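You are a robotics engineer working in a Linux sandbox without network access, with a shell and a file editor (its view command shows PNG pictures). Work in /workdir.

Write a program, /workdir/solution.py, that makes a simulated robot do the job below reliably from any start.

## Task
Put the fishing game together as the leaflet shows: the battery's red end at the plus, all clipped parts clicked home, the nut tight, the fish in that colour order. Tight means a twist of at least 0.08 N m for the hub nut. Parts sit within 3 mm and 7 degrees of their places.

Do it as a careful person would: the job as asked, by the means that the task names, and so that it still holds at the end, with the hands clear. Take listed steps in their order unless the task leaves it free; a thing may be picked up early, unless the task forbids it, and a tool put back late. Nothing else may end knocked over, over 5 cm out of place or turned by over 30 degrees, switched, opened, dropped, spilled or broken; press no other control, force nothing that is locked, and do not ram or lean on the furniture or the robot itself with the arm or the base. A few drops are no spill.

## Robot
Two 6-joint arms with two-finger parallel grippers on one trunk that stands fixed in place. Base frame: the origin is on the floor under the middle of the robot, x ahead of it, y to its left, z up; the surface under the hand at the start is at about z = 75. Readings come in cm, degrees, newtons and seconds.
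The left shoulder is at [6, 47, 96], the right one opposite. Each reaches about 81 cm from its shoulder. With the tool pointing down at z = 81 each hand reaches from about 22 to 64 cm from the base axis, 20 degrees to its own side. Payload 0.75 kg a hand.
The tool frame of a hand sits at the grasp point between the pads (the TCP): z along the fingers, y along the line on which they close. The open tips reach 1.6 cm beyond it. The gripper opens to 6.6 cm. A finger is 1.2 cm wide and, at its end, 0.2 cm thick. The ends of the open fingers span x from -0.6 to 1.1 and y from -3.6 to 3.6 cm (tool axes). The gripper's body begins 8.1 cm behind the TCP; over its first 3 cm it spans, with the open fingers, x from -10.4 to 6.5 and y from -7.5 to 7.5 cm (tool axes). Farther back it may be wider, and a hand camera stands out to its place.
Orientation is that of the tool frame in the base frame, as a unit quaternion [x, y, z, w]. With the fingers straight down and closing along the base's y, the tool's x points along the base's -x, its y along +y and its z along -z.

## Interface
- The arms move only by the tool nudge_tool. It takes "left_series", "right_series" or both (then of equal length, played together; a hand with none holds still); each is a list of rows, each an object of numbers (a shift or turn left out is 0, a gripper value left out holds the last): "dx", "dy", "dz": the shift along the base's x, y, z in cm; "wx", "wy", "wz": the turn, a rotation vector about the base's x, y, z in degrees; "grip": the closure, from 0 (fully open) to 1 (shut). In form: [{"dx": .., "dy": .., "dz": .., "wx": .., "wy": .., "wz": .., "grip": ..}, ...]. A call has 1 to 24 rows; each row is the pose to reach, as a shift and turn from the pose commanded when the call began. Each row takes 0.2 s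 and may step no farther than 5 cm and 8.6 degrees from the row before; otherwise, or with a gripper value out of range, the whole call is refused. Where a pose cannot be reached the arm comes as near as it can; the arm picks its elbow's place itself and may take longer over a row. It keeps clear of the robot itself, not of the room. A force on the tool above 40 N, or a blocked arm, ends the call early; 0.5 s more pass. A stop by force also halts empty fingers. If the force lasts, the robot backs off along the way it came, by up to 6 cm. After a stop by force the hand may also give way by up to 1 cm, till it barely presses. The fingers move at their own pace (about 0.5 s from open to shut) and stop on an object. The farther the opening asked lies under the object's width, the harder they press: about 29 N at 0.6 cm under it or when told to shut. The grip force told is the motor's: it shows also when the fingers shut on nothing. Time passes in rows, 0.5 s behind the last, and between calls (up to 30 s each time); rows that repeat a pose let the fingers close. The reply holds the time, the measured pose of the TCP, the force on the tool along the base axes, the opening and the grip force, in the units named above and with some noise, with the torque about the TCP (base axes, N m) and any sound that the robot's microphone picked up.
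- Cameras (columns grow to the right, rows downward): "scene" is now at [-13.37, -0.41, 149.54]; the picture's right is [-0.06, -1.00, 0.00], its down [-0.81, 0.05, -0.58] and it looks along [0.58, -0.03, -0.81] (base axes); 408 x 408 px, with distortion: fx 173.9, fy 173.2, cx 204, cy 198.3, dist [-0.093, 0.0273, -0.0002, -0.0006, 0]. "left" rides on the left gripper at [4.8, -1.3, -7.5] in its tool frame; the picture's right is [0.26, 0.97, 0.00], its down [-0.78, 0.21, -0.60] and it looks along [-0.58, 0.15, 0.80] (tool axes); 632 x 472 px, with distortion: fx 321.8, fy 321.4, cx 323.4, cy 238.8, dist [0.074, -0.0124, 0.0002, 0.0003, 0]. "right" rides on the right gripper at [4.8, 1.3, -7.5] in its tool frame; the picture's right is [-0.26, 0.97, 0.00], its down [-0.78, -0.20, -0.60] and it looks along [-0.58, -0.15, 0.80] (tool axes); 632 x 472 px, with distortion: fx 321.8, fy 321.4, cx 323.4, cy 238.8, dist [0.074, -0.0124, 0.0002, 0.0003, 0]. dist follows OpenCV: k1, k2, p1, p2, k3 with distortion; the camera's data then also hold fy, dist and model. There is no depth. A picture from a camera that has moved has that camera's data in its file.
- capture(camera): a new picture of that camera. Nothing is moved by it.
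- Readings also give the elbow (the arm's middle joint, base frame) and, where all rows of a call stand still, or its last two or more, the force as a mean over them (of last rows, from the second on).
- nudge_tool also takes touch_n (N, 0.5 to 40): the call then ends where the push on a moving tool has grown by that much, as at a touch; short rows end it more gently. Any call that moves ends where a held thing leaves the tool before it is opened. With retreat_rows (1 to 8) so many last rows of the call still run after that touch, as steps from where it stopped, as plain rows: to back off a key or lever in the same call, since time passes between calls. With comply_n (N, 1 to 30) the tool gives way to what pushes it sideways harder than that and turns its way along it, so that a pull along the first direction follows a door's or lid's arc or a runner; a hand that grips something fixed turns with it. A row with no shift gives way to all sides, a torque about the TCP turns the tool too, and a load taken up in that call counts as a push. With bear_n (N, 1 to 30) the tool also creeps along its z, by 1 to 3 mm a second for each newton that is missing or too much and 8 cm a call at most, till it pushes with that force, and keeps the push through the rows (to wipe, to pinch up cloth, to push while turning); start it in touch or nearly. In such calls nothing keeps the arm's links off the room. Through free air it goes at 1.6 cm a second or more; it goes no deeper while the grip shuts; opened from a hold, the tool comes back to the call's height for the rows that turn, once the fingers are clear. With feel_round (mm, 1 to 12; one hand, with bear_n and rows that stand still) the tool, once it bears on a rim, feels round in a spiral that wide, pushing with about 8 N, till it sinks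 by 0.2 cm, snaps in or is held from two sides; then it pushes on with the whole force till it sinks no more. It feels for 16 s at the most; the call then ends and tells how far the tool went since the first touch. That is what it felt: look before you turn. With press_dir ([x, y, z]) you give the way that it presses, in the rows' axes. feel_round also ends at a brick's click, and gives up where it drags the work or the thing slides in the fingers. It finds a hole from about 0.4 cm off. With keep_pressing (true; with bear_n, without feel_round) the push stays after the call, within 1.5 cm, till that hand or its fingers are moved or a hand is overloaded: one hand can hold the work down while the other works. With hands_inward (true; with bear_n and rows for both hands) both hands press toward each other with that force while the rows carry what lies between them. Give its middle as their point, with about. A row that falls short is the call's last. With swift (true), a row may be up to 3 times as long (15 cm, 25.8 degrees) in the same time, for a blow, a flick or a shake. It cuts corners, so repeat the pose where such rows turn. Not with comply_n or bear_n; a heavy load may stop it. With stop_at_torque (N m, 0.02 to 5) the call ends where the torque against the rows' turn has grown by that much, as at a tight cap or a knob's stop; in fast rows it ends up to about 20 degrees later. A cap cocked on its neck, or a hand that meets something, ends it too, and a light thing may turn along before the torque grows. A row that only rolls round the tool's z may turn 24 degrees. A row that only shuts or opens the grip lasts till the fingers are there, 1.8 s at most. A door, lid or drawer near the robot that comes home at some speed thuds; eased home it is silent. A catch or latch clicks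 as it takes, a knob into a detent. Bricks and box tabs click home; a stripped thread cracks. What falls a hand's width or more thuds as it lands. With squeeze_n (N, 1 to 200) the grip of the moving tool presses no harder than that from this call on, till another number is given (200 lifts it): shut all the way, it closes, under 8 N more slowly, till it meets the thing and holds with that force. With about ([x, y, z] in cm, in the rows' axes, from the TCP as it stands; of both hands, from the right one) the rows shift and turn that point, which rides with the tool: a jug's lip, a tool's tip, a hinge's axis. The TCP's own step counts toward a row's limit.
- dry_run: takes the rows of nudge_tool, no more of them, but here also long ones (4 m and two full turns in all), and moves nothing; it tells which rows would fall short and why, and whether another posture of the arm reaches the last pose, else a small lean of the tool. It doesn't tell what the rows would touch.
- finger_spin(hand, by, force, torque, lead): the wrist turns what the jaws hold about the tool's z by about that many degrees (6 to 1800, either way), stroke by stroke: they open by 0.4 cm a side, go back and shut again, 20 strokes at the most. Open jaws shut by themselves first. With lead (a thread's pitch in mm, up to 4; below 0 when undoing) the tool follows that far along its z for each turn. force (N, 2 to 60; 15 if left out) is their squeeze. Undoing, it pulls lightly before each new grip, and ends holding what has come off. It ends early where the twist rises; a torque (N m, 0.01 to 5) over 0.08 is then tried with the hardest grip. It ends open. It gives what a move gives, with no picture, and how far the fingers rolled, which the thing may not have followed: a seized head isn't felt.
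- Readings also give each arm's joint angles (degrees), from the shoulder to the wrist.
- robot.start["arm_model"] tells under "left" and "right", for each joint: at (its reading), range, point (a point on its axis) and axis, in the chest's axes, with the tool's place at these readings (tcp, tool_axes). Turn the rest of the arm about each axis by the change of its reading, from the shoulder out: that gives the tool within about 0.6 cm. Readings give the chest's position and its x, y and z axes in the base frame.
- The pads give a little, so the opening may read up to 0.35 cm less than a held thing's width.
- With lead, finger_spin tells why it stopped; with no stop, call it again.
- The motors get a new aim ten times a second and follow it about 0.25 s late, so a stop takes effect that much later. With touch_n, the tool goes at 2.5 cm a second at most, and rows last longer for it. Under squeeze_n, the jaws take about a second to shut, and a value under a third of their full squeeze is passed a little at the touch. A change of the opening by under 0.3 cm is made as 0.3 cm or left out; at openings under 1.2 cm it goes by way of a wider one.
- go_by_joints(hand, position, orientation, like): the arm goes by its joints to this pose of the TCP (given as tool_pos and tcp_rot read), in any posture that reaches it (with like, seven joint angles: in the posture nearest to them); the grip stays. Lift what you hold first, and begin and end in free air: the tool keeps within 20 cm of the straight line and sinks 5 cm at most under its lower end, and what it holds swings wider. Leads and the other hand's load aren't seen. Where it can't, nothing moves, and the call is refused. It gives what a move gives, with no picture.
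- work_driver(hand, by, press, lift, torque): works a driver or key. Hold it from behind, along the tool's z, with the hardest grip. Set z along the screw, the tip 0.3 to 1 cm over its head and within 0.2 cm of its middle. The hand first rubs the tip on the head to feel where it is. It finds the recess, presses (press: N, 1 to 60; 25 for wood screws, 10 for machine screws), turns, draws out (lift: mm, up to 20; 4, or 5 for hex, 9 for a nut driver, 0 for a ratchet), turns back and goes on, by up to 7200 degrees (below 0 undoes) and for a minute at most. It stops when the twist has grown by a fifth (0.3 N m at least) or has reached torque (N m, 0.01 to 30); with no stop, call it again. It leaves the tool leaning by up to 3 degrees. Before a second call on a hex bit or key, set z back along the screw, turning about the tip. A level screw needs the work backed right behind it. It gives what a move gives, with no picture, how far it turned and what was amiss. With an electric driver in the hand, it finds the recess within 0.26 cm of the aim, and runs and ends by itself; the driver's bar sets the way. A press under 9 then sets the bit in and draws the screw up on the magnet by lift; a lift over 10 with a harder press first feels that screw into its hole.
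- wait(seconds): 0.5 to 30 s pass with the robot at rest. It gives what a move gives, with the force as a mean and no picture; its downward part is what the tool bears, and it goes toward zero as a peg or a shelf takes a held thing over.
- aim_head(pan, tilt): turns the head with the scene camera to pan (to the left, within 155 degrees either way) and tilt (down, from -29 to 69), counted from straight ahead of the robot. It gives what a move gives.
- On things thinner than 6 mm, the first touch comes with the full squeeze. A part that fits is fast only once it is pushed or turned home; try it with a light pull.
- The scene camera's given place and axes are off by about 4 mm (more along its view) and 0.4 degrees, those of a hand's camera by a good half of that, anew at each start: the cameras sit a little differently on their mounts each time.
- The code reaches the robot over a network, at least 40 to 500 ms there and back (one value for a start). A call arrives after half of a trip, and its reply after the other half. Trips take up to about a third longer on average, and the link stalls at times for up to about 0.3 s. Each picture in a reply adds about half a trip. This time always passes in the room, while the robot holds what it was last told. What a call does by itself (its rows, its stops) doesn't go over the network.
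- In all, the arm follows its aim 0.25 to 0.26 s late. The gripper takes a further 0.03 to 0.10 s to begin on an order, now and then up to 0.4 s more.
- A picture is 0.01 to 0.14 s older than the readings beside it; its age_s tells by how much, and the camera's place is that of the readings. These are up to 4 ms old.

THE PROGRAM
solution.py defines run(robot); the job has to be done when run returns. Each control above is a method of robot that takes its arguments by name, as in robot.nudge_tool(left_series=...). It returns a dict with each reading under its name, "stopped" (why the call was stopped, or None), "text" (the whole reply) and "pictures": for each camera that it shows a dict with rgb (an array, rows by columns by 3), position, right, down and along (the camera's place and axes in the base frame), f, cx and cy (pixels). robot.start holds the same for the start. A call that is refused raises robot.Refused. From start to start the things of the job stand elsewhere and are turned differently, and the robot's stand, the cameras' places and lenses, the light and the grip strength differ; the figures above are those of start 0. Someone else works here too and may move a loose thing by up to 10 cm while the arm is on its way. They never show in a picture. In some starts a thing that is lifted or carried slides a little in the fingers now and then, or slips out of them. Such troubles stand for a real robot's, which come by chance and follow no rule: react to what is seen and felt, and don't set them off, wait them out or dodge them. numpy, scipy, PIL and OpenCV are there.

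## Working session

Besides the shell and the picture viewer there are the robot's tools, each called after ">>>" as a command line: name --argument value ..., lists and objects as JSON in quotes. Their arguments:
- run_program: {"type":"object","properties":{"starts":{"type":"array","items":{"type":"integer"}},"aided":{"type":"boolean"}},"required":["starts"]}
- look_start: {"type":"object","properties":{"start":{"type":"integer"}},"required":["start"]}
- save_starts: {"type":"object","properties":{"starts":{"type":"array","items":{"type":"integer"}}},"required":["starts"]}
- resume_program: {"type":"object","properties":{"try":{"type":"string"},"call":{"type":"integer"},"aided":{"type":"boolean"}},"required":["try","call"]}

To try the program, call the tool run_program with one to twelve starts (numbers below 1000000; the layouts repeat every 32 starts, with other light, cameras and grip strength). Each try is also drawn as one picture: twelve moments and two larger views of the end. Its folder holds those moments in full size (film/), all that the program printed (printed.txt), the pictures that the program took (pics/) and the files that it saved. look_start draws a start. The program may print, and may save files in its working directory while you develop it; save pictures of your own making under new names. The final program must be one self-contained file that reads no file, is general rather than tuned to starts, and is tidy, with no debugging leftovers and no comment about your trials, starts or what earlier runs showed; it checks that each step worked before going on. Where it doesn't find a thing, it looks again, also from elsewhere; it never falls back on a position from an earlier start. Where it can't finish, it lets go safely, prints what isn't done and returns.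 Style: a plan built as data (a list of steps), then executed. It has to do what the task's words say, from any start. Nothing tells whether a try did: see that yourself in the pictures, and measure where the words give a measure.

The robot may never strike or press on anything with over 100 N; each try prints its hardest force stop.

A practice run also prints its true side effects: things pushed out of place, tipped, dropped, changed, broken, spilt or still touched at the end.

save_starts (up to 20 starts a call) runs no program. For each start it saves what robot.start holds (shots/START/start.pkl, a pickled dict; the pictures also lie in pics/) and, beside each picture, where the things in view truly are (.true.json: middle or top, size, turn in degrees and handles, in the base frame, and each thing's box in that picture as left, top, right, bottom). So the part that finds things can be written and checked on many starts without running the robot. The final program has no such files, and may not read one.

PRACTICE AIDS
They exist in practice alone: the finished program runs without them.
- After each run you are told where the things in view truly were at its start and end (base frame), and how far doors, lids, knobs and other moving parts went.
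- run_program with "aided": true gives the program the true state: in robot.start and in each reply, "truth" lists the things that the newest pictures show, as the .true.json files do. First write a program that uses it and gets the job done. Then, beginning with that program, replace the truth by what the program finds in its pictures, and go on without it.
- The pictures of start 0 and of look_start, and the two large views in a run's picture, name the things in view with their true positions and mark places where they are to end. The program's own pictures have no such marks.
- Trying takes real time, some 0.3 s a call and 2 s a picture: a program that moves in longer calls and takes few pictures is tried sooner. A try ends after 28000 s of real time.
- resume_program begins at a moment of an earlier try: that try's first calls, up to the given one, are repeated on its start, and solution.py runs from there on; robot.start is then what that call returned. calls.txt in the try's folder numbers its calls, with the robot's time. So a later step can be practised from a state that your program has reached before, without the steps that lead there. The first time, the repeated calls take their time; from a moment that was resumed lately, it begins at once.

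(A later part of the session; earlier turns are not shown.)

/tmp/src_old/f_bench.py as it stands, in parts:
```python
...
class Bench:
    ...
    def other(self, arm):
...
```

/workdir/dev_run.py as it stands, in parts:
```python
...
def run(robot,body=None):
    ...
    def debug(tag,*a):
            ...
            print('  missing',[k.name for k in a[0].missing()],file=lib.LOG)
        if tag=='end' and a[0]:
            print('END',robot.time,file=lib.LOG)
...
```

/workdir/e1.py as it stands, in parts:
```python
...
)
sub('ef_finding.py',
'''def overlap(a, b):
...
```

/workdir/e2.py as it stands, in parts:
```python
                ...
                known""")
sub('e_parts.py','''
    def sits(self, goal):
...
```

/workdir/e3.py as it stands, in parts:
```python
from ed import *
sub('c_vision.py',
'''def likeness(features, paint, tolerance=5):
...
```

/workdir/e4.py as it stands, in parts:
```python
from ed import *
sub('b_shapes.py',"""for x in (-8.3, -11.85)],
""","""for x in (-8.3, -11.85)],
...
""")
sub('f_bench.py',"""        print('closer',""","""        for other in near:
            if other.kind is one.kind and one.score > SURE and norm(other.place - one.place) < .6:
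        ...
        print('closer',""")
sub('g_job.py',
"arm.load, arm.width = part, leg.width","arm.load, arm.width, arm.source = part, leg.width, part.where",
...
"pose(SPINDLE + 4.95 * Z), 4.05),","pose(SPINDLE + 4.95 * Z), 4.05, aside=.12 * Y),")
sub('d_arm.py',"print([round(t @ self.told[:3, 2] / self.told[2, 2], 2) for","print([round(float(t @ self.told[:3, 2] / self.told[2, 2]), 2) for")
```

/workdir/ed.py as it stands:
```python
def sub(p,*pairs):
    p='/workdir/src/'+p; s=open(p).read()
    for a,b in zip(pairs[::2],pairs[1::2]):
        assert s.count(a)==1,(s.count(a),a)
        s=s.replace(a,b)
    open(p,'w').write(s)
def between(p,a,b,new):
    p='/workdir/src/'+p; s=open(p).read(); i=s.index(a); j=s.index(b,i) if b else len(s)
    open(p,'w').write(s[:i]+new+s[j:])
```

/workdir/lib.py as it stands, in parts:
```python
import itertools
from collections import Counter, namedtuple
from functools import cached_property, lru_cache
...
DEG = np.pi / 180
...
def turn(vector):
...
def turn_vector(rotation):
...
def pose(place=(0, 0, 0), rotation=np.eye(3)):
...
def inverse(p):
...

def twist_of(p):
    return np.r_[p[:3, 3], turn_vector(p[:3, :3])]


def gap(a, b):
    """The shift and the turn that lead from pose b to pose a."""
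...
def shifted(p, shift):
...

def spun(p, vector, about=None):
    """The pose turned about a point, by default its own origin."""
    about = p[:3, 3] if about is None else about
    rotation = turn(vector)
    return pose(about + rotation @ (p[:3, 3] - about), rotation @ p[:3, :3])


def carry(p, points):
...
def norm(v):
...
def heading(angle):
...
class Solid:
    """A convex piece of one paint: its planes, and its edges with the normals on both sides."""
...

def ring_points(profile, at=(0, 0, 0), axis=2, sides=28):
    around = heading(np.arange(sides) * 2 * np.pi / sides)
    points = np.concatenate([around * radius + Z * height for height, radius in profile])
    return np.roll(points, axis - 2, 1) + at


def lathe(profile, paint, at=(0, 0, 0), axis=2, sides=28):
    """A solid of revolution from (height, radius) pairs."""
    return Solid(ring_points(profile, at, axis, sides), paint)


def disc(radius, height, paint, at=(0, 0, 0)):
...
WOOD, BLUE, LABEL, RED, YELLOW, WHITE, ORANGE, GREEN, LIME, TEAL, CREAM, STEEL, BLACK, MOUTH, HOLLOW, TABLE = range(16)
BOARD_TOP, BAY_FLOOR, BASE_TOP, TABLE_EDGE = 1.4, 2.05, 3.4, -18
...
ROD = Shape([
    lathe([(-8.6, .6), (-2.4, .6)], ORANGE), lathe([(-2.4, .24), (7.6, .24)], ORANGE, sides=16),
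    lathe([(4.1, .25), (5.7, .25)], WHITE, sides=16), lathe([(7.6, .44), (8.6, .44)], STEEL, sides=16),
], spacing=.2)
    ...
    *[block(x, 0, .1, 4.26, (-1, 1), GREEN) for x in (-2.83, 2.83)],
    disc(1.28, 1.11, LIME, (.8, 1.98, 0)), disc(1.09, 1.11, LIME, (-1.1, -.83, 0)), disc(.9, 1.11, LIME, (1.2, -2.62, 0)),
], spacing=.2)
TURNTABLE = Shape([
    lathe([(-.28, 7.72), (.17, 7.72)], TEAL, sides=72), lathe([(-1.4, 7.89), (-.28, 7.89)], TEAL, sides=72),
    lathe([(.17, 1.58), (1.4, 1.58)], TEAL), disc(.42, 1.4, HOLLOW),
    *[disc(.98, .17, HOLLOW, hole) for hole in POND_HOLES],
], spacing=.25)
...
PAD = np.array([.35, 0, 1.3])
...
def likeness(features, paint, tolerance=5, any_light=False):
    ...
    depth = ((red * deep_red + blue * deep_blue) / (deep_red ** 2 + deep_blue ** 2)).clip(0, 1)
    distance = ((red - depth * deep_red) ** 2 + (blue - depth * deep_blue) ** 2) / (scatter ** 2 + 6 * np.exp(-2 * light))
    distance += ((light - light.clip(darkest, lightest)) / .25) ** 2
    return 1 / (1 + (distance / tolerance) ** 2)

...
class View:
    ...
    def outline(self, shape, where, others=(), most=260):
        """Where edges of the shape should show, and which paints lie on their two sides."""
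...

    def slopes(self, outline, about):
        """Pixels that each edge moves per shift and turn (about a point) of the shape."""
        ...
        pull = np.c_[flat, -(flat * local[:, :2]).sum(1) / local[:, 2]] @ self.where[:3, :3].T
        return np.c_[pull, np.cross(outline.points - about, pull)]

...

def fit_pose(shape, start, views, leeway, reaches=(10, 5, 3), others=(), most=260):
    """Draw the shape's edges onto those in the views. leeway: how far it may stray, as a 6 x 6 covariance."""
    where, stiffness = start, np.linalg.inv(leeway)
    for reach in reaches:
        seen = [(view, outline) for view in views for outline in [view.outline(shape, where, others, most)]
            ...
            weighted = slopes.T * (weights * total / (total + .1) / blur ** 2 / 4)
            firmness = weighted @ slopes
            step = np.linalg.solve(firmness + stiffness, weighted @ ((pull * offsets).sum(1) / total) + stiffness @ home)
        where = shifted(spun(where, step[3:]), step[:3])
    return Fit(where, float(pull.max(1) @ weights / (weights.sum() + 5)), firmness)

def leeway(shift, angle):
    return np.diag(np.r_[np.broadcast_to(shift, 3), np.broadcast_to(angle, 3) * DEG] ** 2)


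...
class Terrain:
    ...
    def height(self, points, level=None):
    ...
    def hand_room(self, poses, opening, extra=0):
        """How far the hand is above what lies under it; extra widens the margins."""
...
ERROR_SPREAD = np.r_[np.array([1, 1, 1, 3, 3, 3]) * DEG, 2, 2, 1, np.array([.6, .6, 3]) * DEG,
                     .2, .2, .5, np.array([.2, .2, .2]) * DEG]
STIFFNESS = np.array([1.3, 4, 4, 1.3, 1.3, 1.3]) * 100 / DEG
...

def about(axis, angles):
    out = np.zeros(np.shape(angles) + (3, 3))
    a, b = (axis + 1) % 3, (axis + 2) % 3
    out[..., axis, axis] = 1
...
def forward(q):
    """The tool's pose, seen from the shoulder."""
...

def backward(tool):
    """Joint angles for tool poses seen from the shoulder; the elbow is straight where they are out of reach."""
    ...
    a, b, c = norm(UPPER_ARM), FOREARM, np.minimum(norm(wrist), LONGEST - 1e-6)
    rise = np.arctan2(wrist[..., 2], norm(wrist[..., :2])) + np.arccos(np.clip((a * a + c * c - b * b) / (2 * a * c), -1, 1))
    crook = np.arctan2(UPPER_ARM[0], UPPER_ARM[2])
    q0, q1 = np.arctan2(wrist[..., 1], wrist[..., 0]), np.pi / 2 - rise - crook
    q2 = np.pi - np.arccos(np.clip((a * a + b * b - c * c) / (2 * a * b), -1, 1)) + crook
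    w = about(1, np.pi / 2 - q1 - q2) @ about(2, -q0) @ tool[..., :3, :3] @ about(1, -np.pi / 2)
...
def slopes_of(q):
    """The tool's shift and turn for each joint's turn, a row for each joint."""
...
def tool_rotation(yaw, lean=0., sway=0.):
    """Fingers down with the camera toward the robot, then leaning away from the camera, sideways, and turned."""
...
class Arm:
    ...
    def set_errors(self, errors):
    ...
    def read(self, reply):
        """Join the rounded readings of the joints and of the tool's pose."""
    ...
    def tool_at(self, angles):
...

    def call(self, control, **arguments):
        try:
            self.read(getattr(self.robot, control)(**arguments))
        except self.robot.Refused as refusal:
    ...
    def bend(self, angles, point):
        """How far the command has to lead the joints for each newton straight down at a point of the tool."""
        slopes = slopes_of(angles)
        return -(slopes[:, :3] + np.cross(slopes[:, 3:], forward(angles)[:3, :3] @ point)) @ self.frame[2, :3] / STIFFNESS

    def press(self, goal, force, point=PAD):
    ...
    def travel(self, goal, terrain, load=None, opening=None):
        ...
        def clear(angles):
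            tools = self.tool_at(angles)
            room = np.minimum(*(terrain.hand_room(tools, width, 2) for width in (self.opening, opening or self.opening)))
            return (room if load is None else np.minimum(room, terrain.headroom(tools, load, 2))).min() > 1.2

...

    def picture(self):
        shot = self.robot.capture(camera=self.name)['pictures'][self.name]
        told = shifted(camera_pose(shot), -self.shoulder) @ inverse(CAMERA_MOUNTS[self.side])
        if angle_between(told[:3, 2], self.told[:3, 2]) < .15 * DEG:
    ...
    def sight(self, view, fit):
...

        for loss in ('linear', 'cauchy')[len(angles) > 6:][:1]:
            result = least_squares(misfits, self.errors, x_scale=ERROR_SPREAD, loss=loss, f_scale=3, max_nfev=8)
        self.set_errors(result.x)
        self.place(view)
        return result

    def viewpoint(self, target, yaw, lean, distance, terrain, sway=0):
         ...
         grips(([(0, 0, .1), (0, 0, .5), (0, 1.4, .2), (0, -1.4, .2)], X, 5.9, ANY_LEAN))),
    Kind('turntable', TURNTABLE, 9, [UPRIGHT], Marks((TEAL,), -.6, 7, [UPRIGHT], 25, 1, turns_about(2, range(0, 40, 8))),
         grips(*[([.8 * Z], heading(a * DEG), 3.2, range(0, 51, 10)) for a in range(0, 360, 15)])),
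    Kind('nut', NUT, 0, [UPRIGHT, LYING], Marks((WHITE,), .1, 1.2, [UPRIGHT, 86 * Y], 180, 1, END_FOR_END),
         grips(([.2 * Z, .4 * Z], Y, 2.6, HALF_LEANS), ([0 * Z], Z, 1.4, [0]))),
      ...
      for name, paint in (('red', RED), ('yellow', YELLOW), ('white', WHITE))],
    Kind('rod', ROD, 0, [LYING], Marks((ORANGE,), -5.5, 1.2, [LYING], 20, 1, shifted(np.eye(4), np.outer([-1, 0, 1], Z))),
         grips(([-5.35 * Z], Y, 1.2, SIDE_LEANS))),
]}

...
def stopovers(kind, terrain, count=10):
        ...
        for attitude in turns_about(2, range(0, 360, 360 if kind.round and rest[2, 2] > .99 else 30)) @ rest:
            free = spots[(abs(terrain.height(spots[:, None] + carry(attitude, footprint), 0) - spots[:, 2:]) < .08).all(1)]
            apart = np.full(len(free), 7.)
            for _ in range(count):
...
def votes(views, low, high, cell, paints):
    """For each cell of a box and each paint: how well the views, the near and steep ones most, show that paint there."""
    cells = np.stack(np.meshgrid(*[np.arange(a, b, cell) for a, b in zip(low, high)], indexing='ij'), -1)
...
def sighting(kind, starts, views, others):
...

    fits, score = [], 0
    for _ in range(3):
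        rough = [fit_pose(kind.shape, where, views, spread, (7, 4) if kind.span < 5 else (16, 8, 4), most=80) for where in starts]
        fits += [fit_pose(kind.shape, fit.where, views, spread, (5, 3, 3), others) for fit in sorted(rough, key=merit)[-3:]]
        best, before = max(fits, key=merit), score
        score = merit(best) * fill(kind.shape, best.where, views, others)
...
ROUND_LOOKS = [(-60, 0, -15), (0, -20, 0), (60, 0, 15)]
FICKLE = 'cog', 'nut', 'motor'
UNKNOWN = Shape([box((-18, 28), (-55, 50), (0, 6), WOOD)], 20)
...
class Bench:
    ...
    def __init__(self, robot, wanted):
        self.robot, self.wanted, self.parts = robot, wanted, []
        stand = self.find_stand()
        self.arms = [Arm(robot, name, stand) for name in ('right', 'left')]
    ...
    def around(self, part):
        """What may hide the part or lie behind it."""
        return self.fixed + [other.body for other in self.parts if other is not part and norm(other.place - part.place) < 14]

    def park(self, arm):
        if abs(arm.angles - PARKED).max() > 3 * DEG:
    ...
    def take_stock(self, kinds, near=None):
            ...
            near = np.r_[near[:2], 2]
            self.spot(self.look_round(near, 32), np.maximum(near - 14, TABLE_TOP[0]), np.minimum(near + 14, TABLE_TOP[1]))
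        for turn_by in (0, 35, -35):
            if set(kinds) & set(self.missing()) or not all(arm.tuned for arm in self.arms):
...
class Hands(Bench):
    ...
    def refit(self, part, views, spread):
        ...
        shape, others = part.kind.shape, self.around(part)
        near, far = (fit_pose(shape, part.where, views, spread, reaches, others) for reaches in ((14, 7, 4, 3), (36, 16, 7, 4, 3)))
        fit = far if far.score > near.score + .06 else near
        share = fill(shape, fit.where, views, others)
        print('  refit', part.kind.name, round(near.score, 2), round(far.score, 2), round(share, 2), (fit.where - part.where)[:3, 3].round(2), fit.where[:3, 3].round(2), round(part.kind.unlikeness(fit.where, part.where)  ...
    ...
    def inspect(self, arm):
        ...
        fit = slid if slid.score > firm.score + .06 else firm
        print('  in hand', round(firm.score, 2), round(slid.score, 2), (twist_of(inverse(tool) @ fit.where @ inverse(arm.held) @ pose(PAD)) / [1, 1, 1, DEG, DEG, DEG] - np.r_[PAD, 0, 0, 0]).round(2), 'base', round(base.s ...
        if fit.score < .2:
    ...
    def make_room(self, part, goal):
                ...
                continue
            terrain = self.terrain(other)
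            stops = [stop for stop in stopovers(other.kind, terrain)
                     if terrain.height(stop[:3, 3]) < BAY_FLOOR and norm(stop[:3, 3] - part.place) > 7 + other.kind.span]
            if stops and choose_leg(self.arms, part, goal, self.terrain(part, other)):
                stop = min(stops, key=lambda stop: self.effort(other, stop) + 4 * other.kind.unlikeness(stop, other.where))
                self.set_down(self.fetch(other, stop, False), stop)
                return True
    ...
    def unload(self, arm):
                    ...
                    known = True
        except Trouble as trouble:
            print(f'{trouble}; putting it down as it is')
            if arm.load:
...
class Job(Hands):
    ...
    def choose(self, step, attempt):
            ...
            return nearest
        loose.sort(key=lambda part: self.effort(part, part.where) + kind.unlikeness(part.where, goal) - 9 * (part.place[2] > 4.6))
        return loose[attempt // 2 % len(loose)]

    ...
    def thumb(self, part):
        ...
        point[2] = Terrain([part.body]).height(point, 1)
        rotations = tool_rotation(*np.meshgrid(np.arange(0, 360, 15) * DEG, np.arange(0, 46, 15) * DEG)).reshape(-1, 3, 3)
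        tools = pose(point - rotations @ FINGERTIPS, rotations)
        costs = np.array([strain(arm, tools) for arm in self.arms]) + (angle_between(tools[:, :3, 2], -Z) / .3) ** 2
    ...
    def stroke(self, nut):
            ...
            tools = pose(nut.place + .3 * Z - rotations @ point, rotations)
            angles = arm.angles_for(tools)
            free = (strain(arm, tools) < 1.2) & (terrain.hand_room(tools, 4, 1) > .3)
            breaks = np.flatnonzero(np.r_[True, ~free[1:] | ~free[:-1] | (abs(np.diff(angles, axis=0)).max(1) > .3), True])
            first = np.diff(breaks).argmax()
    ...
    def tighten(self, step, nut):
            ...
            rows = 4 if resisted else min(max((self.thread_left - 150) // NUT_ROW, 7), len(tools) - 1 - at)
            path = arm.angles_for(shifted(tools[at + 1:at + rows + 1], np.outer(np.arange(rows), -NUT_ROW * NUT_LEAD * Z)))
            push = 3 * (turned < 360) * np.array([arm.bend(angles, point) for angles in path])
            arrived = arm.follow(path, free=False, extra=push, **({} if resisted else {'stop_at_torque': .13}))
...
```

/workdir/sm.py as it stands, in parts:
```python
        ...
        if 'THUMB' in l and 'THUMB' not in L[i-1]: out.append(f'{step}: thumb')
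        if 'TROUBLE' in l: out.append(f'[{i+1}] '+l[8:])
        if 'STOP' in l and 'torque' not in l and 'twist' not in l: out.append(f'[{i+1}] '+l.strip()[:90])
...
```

```bash
cd /workdir && python3 - <<'EOF'
from ed import *
sub('a_geometry.py','import itertools\n','''"""Put the fishing game together with two soft arms.

The hand cameras find the parts by fitting their shapes to the pictures, and tune each arm's errors on the game's base.
PLAN, at the end of this file, lists the steps; each is checked, and tried again if it went wrong.
Lengths are in cm, angles in radians unless said otherwise, and poses are 4 x 4 matrices.
"""
import itertools
''',
'''def twist_of(p):
    return np.r_[p[:3, 3], turn_vector(p[:3, :3])]


''','',
'''def spun(p, vector, about=None):
    """The pose turned about a point, by default its own origin."""
    about = p[:3, 3] if about is None else about
    rotation = turn(vector)
    return pose(about + rotation @ (p[:3, 3] - about), rotation @ p[:3, :3])
''','''def spun(p, vector, pivot=None):
    """The pose turned about a point, by default its own origin."""
    pivot = p[:3, 3] if pivot is None else pivot
    rotation = turn(vector)
    return pose(pivot + rotation @ (p[:3, 3] - pivot), rotation @ p[:3, :3])
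''',
'''def ring_points(profile, at=(0, 0, 0), axis=2, sides=28):
    around = heading(np.arange(sides) * 2 * np.pi / sides)
    points = np.concatenate([around * radius + Z * height for height, radius in profile])
    return np.roll(points, axis - 2, 1) + at


def lathe(profile, paint, at=(0, 0, 0), axis=2, sides=28):
    """A solid of revolution from (height, radius) pairs."""
    return Solid(ring_points(profile, at, axis, sides), paint)
''','''def ring_points(profile, sides):
    around = heading(np.arange(sides) * 2 * np.pi / sides)
    return np.concatenate([around * radius + Z * height for height, radius in profile])


def lathe(profile, paint, at=(0, 0, 0), sides=28):
    """A solid of revolution from (height, radius) pairs."""
    return Solid(ring_points(profile, sides) + at, paint)
''')
sub('b_shapes.py','''    disc(1.28, 1.11, LIME, (.8, 1.98, 0)), disc(1.09, 1.11, LIME, (-1.1, -.83, 0)), disc(.9, 1.11, LIME, (1.2, -2.62, 0)),
''','''    *[disc(radius, 1.11, LIME, (x, y, 0)) for x, y, radius in ((.8, 1.98, 1.28), (-1.1, -.83, 1.09), (1.2, -2.62, .9))],
''')
sub('c_vision.py','''    distance = ((red - depth * deep_red) ** 2 + (blue - depth * deep_blue) ** 2) / (scatter ** 2 + 6 * np.exp(-2 * light))
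''','''    variance = scatter ** 2 + 6 * np.exp(-2 * light)
    distance = ((red - depth * deep_red) ** 2 + (blue - depth * deep_blue) ** 2) / variance
''','''            firmness = weighted @ slopes
            step = np.linalg.solve(firmness + stiffness, weighted @ ((pull * offsets).sum(1) / total) + stiffness @ home)
''','''            firmness, found = weighted @ slopes, (pull * offsets).sum(1) / total
            step = np.linalg.solve(firmness + stiffness, weighted @ found + stiffness @ home)
''','''def fit_pose(shape, start, views, leeway, reaches=(10, 5, 3), others=(), most=260):
    """Draw the shape's edges onto those in the views. leeway: how far it may stray, as a 6 x 6 covariance."""
    where, stiffness = start, np.linalg.inv(leeway)
''','''def fit_pose(shape, start, views, spread, reaches, others=(), most=260):
    """Draw the shape's edges onto those in the views. spread: how far it may stray, as a 6 x 6 covariance."""
    where, stiffness = start, np.linalg.inv(spread)
''','''    def slopes(self, outline, about):''','''    def slopes(self, outline, pivot):''','np.cross(outline.points - about, pull)','np.cross(outline.points - pivot, pull)',
'''def leeway(shift, angle):
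''','''def leeway(shift, angle):
    """The covariance of a pose that may be off by these shifts and these turns in degrees."""
''')
sub('d_arm.py','''    rise = np.arctan2(wrist[..., 2], norm(wrist[..., :2])) + np.arccos(np.clip((a * a + c * c - b * b) / (2 * a * c), -1, 1))
''','''    rise = np.arctan2(wrist[..., 2], norm(wrist[..., :2])) + triangle_angle(a, c, b)
''','''np.pi - np.arccos(np.clip((a * a + b * b - c * c) / (2 * a * b), -1, 1)) + crook''','''np.pi - triangle_angle(a, b, c) + crook''',
'''def backward(tool):''','''def triangle_angle(a, b, opposite):
    return np.arccos(np.clip((a * a + b * b - opposite ** 2) / (2 * a * b), -1, 1))


def backward(tool):''',
'''        slopes = slopes_of(angles)
        return -(slopes[:, :3] + np.cross(slopes[:, 3:], forward(angles)[:3, :3] @ point)) @ self.frame[2, :3] / STIFFNESS
''','''        slopes, lever = slopes_of(angles), forward(angles)[:3, :3] @ point
        return -(slopes[:, :3] + np.cross(slopes[:, 3:], lever)) @ self.frame[2, :3] / STIFFNESS
''','''            tools = self.tool_at(angles)
            room = np.minimum(*(terrain.hand_room(tools, width, 2) for width in (self.opening, opening or self.opening)))
''','''            tools, widths = self.tool_at(angles), (self.opening, opening or self.opening)
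            room = np.minimum(*(terrain.hand_room(tools, width, 2) for width in widths))
''','''        for loss in ('linear', 'cauchy')[len(angles) > 6:][:1]:
            result = least_squares(misfits, self.errors, x_scale=ERROR_SPREAD, loss=loss, f_scale=3, max_nfev=8)
        self.set_errors(result.x)
        self.place(view)
        return result
''','''        loss = 'cauchy' if self.tuned else 'linear'
        self.set_errors(least_squares(misfits, self.errors, x_scale=ERROR_SPREAD, loss=loss, f_scale=3, max_nfev=8).x)
        self.place(view)
''','''def about(axis, angles):
''','''def about(axis, angles):
    """Rotations about the x (0), y (1) or z (2) axis."""
''','''    def picture(self):
''','''    def picture(self):
        """A view from the hand's camera, with the fingers masked out."""
''','''    def call(self, control, **arguments):
''','''    def call(self, control, **arguments):
        """Use a control of the robot, take in its readings, and listen for the click of the part at work."""
''')
sub('e_parts.py','''    Kind('turntable', TURNTABLE, 9, [UPRIGHT], Marks((TEAL,), -.6, 7, [UPRIGHT], 25, 1, turns_about(2, range(0, 40, 8))),
''','''    Kind('turntable', TURNTABLE, 9, [UPRIGHT],
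         Marks((TEAL,), -.6, 7, [UPRIGHT], 25, 1, turns_about(2, range(0, 40, 8))),
''','''    Kind('rod', ROD, 0, [LYING], Marks((ORANGE,), -5.5, 1.2, [LYING], 20, 1, shifted(np.eye(4), np.outer([-1, 0, 1], Z))),
''','''    Kind('rod', ROD, 0, [LYING],
         Marks((ORANGE,), -5.5, 1.2, [LYING], 20, 1, shifted(np.eye(4), np.outer([-1, 0, 1], Z))),
''','''            free = spots[(abs(terrain.height(spots[:, None] + carry(attitude, footprint), 0) - spots[:, 2:]) < .08).all(1)]
''','''            heights = terrain.height(spots[:, None] + carry(attitude, footprint), 0)
            free = spots[(abs(heights - spots[:, 2:]) < .08).all(1)]
''')
sub('ef_finding.py','''"""For each cell of a box and each paint: how well the views, the near and steep ones most, show that paint there."""''','''"""For each cell of a box and each paint: how well the views, the near and steep ones most, show it there."""''',
'''    fits, score = [], 0
''','''    fits, score, reaches = [], 0, (7, 4) if kind.span < 5 else (16, 8, 4)
''','''        rough = [fit_pose(kind.shape, where, views, spread, (7, 4) if kind.span < 5 else (16, 8, 4), most=80) for where in starts]
        fits += [fit_pose(kind.shape, fit.where, views, spread, (5, 3, 3), others) for fit in sorted(rough, key=merit)[-3:]]
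''','''        rough = sorted((fit_pose(kind.shape, where, views, spread, reaches, most=80) for where in starts), key=merit)
        fits += [fit_pose(kind.shape, fit.where, views, spread, (5, 3, 3), others) for fit in rough[-3:]]
''')
sub('f_bench.py','''        return self.fixed + [other.body for other in self.parts if other is not part and norm(other.place - part.place) < 14]
''','''        return self.fixed + [other.body for other in self.parts
                             if other is not part and norm(other.place - part.place) < 14]
''','''            self.spot(self.look_round(near, 32), np.maximum(near - 14, TABLE_TOP[0]), np.minimum(near + 14, TABLE_TOP[1]))
''','''            self.spot(self.look_round(near, 32), *np.clip([near - 14, near + 14], *TABLE_TOP))
''','''        self.robot, self.wanted, self.parts = robot, wanted, []
''','''        self.robot, self.wanted, self.parts = robot, wanted, []
''',"FICKLE = 'cog', 'nut', 'motor'","# Parts whose pose is hard to tell from afar.\nFICKLE = 'cog', 'nut', 'motor'")
sub('g_job.py','''        near, far = (fit_pose(shape, part.where, views, spread, reaches, others) for reaches in ((14, 7, 4, 3), (36, 16, 7, 4, 3)))
''','''        near, far = (fit_pose(shape, part.where, views, spread, reaches, others)
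                     for reaches in ((14, 7, 4, 3), (36, 16, 7, 4, 3)))
''','''            stops = [stop for stop in stopovers(other.kind, terrain)
                     if terrain.height(stop[:3, 3]) < BAY_FLOOR and norm(stop[:3, 3] - part.place) > 7 + other.kind.span]
            if stops and choose_leg(self.arms, part, goal, self.terrain(part, other)):
                stop = min(stops, key=lambda stop: self.effort(other, stop) + 4 * other.kind.unlikeness(stop, other.where))
''','''            stops = [stop for stop in stopovers(kind, terrain)
                     if terrain.height(stop[:3, 3]) < BAY_FLOOR and norm(stop[:3, 3] - part.place) > 7 + kind.span]
            if stops and choose_leg(self.arms, part, goal, self.terrain(part, other)):
                stop = min(stops, key=lambda stop: self.effort(other, stop) + 4 * kind.unlikeness(stop, other.where))
''','''            terrain = self.terrain(other)
''','''            kind, terrain = other.kind, self.terrain(other)
''','''        loose.sort(key=lambda part: self.effort(part, part.where) + kind.unlikeness(part.where, goal) - 9 * (part.place[2] > 4.6))
''','''        loose.sort(key=lambda part: (part.place[2] < 4.6,
                                     self.effort(part, part.where) + kind.unlikeness(part.where, goal)))
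''','''        rotations = tool_rotation(*np.meshgrid(np.arange(0, 360, 15) * DEG, np.arange(0, 46, 15) * DEG)).reshape(-1, 3, 3)
''','''        yaws, leans = np.meshgrid(np.arange(0, 360, 15) * DEG, np.arange(0, 46, 15) * DEG)
        rotations = tool_rotation(yaws.ravel(), leans.ravel())
''','''            angles = arm.angles_for(tools)
            free = (strain''','''            jumps = abs(np.diff(arm.angles_for(tools), axis=0)).max(1) > .3
            free = (strain''','''~free[1:] | ~free[:-1] | (abs(np.diff(angles, axis=0)).max(1) > .3), True])''','''~free[1:] | ~free[:-1] | jumps, True])''',
'''            path = arm.angles_for(shifted(tools[at + 1:at + rows + 1], np.outer(np.arange(rows), -NUT_ROW * NUT_LEAD * Z)))
''','''            descent = np.outer(np.arange(rows), -NUT_ROW * NUT_LEAD * Z)
            path = arm.angles_for(shifted(tools[at + 1:at + rows + 1], descent))
''','''(twist_of(inverse(tool) @ fit.where @ inverse(arm.held) @ pose(PAD)) / [1, 1, 1, DEG, DEG, DEG] - np.r_[PAD, 0, 0, 0])''','''(gap(inverse(tool) @ fit.where @ inverse(arm.held) @ pose(PAD), pose(PAD)) / [1, 1, 1, DEG, DEG, DEG])''')
EOF
cat > build.py <<'EOF'
"""build.py : lib.py (with the development lines) and final.py (without them)"""
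import glob,re,ast
s=''.join(open(f).read() for f in sorted(glob.glob('/workdir/src/*.py'))).rstrip()+'\n'
open('/workdir/lib.py','w').write(s)
L=[l for l in s.splitlines() if not re.match(r'\s*(print\(.*file=LOG\)|DEBUG\(.*\))$',l)]
f='\n'.join(L)+'\n'
assert 'LOG' not in f and 'DEBUG' not in f
tree=ast.parse(f); open('/workdir/final.py','w').write(f)
for i,l in enumerate(L):
    if len(l)>120: print('long',i+1,l)
loads={n.id for n in ast.walk(tree) if isinstance(n,ast.Name) and isinstance(n.ctx,ast.Load)}|{n.attr for n in ast.walk(tree) if isinstance(n,ast.Attribute) and isinstance(n.ctx,ast.Load)}
for n in ast.walk(tree):
    names=[n.name] if isinstance(n,(ast.FunctionDef,ast.ClassDef)) else [n.id] if isinstance(n,ast.Name) and isinstance(n.ctx,ast.Store) else [n.attr] if isinstance(n,ast.Attribute) and isinstance(n.ctx,ast.Store) else []
    for x in names:
        if x not in loads and x not in('_','__init__','run'): print('unused',x,n.lineno)
    if isinstance(n,ast.FunctionDef):
        own={m.id for m in ast.walk(n) if isinstance(m,ast.Name) and isinstance(m.ctx,ast.Load)}
        for x in [m.id for m in ast.walk(n) if isinstance(m,ast.Name) and isinstance(m.ctx,ast.Store)]+[a.arg for a in n.args.args]:
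            if x not in own and x not in('_','self'): print('unused in',n.name,x)
EOF
python3 build.py; grep -n "twist_of\|ring_points\|\.sight(" *.py | grep -v "^lib\|^final" | head; python3 -c "import lib,final,tools"; wc -l final.py
```

```text
t5.py:4:    print(s,None if b is None else twist_of(inverse(b))[[0,1,5]]*[1,1,57.3]-[41.3,-5,0])
t8.py:7:    f=fit_pose(BOARD,np.eye(4),b.views,leeway(.3,1),(6,3),b.fixed[1:]); t=twist_of(f.where); print(t[:3],t[3:]/DEG,round(f.score,2))
t9.py:20:        a.sightings.pop(); a.sight(v,f)
1937 final.py
```

```bash
cd /workdir && python3 - <<'EOF'
from ed import *
sub('g_job.py','''    except Trouble as trouble:
        print(f'Stopped: {trouble}. Not done:',''','''    except Exception as trouble:
        DEBUG('stopped', trouble)
        print(f'Stopped: {trouble}. Not done:',''')
s=open('dev_run.py').read()
s=s.replace("        if tag=='end' and a[0]:","        if tag=='stopped': traceback.print_exc(file=lib.LOG)\n        if tag=='end' and a[0]:")
open('dev_run.py','w').write(s)
s=open('sm.py').read()
s=s.replace("        if 'TROUBLE' in l:","        if 'MISSED' in l: out.append(f'[{i+1}] nut grip missed')\n        if 'TROUBLE' in l:")
open('sm.py','w').write(s)
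EOF
python3 build.py; cat solution.py; cp solution.py wrapper.py
```

```text
import sys; sys.path.insert(0,'/workdir')
from dev_run import run
```

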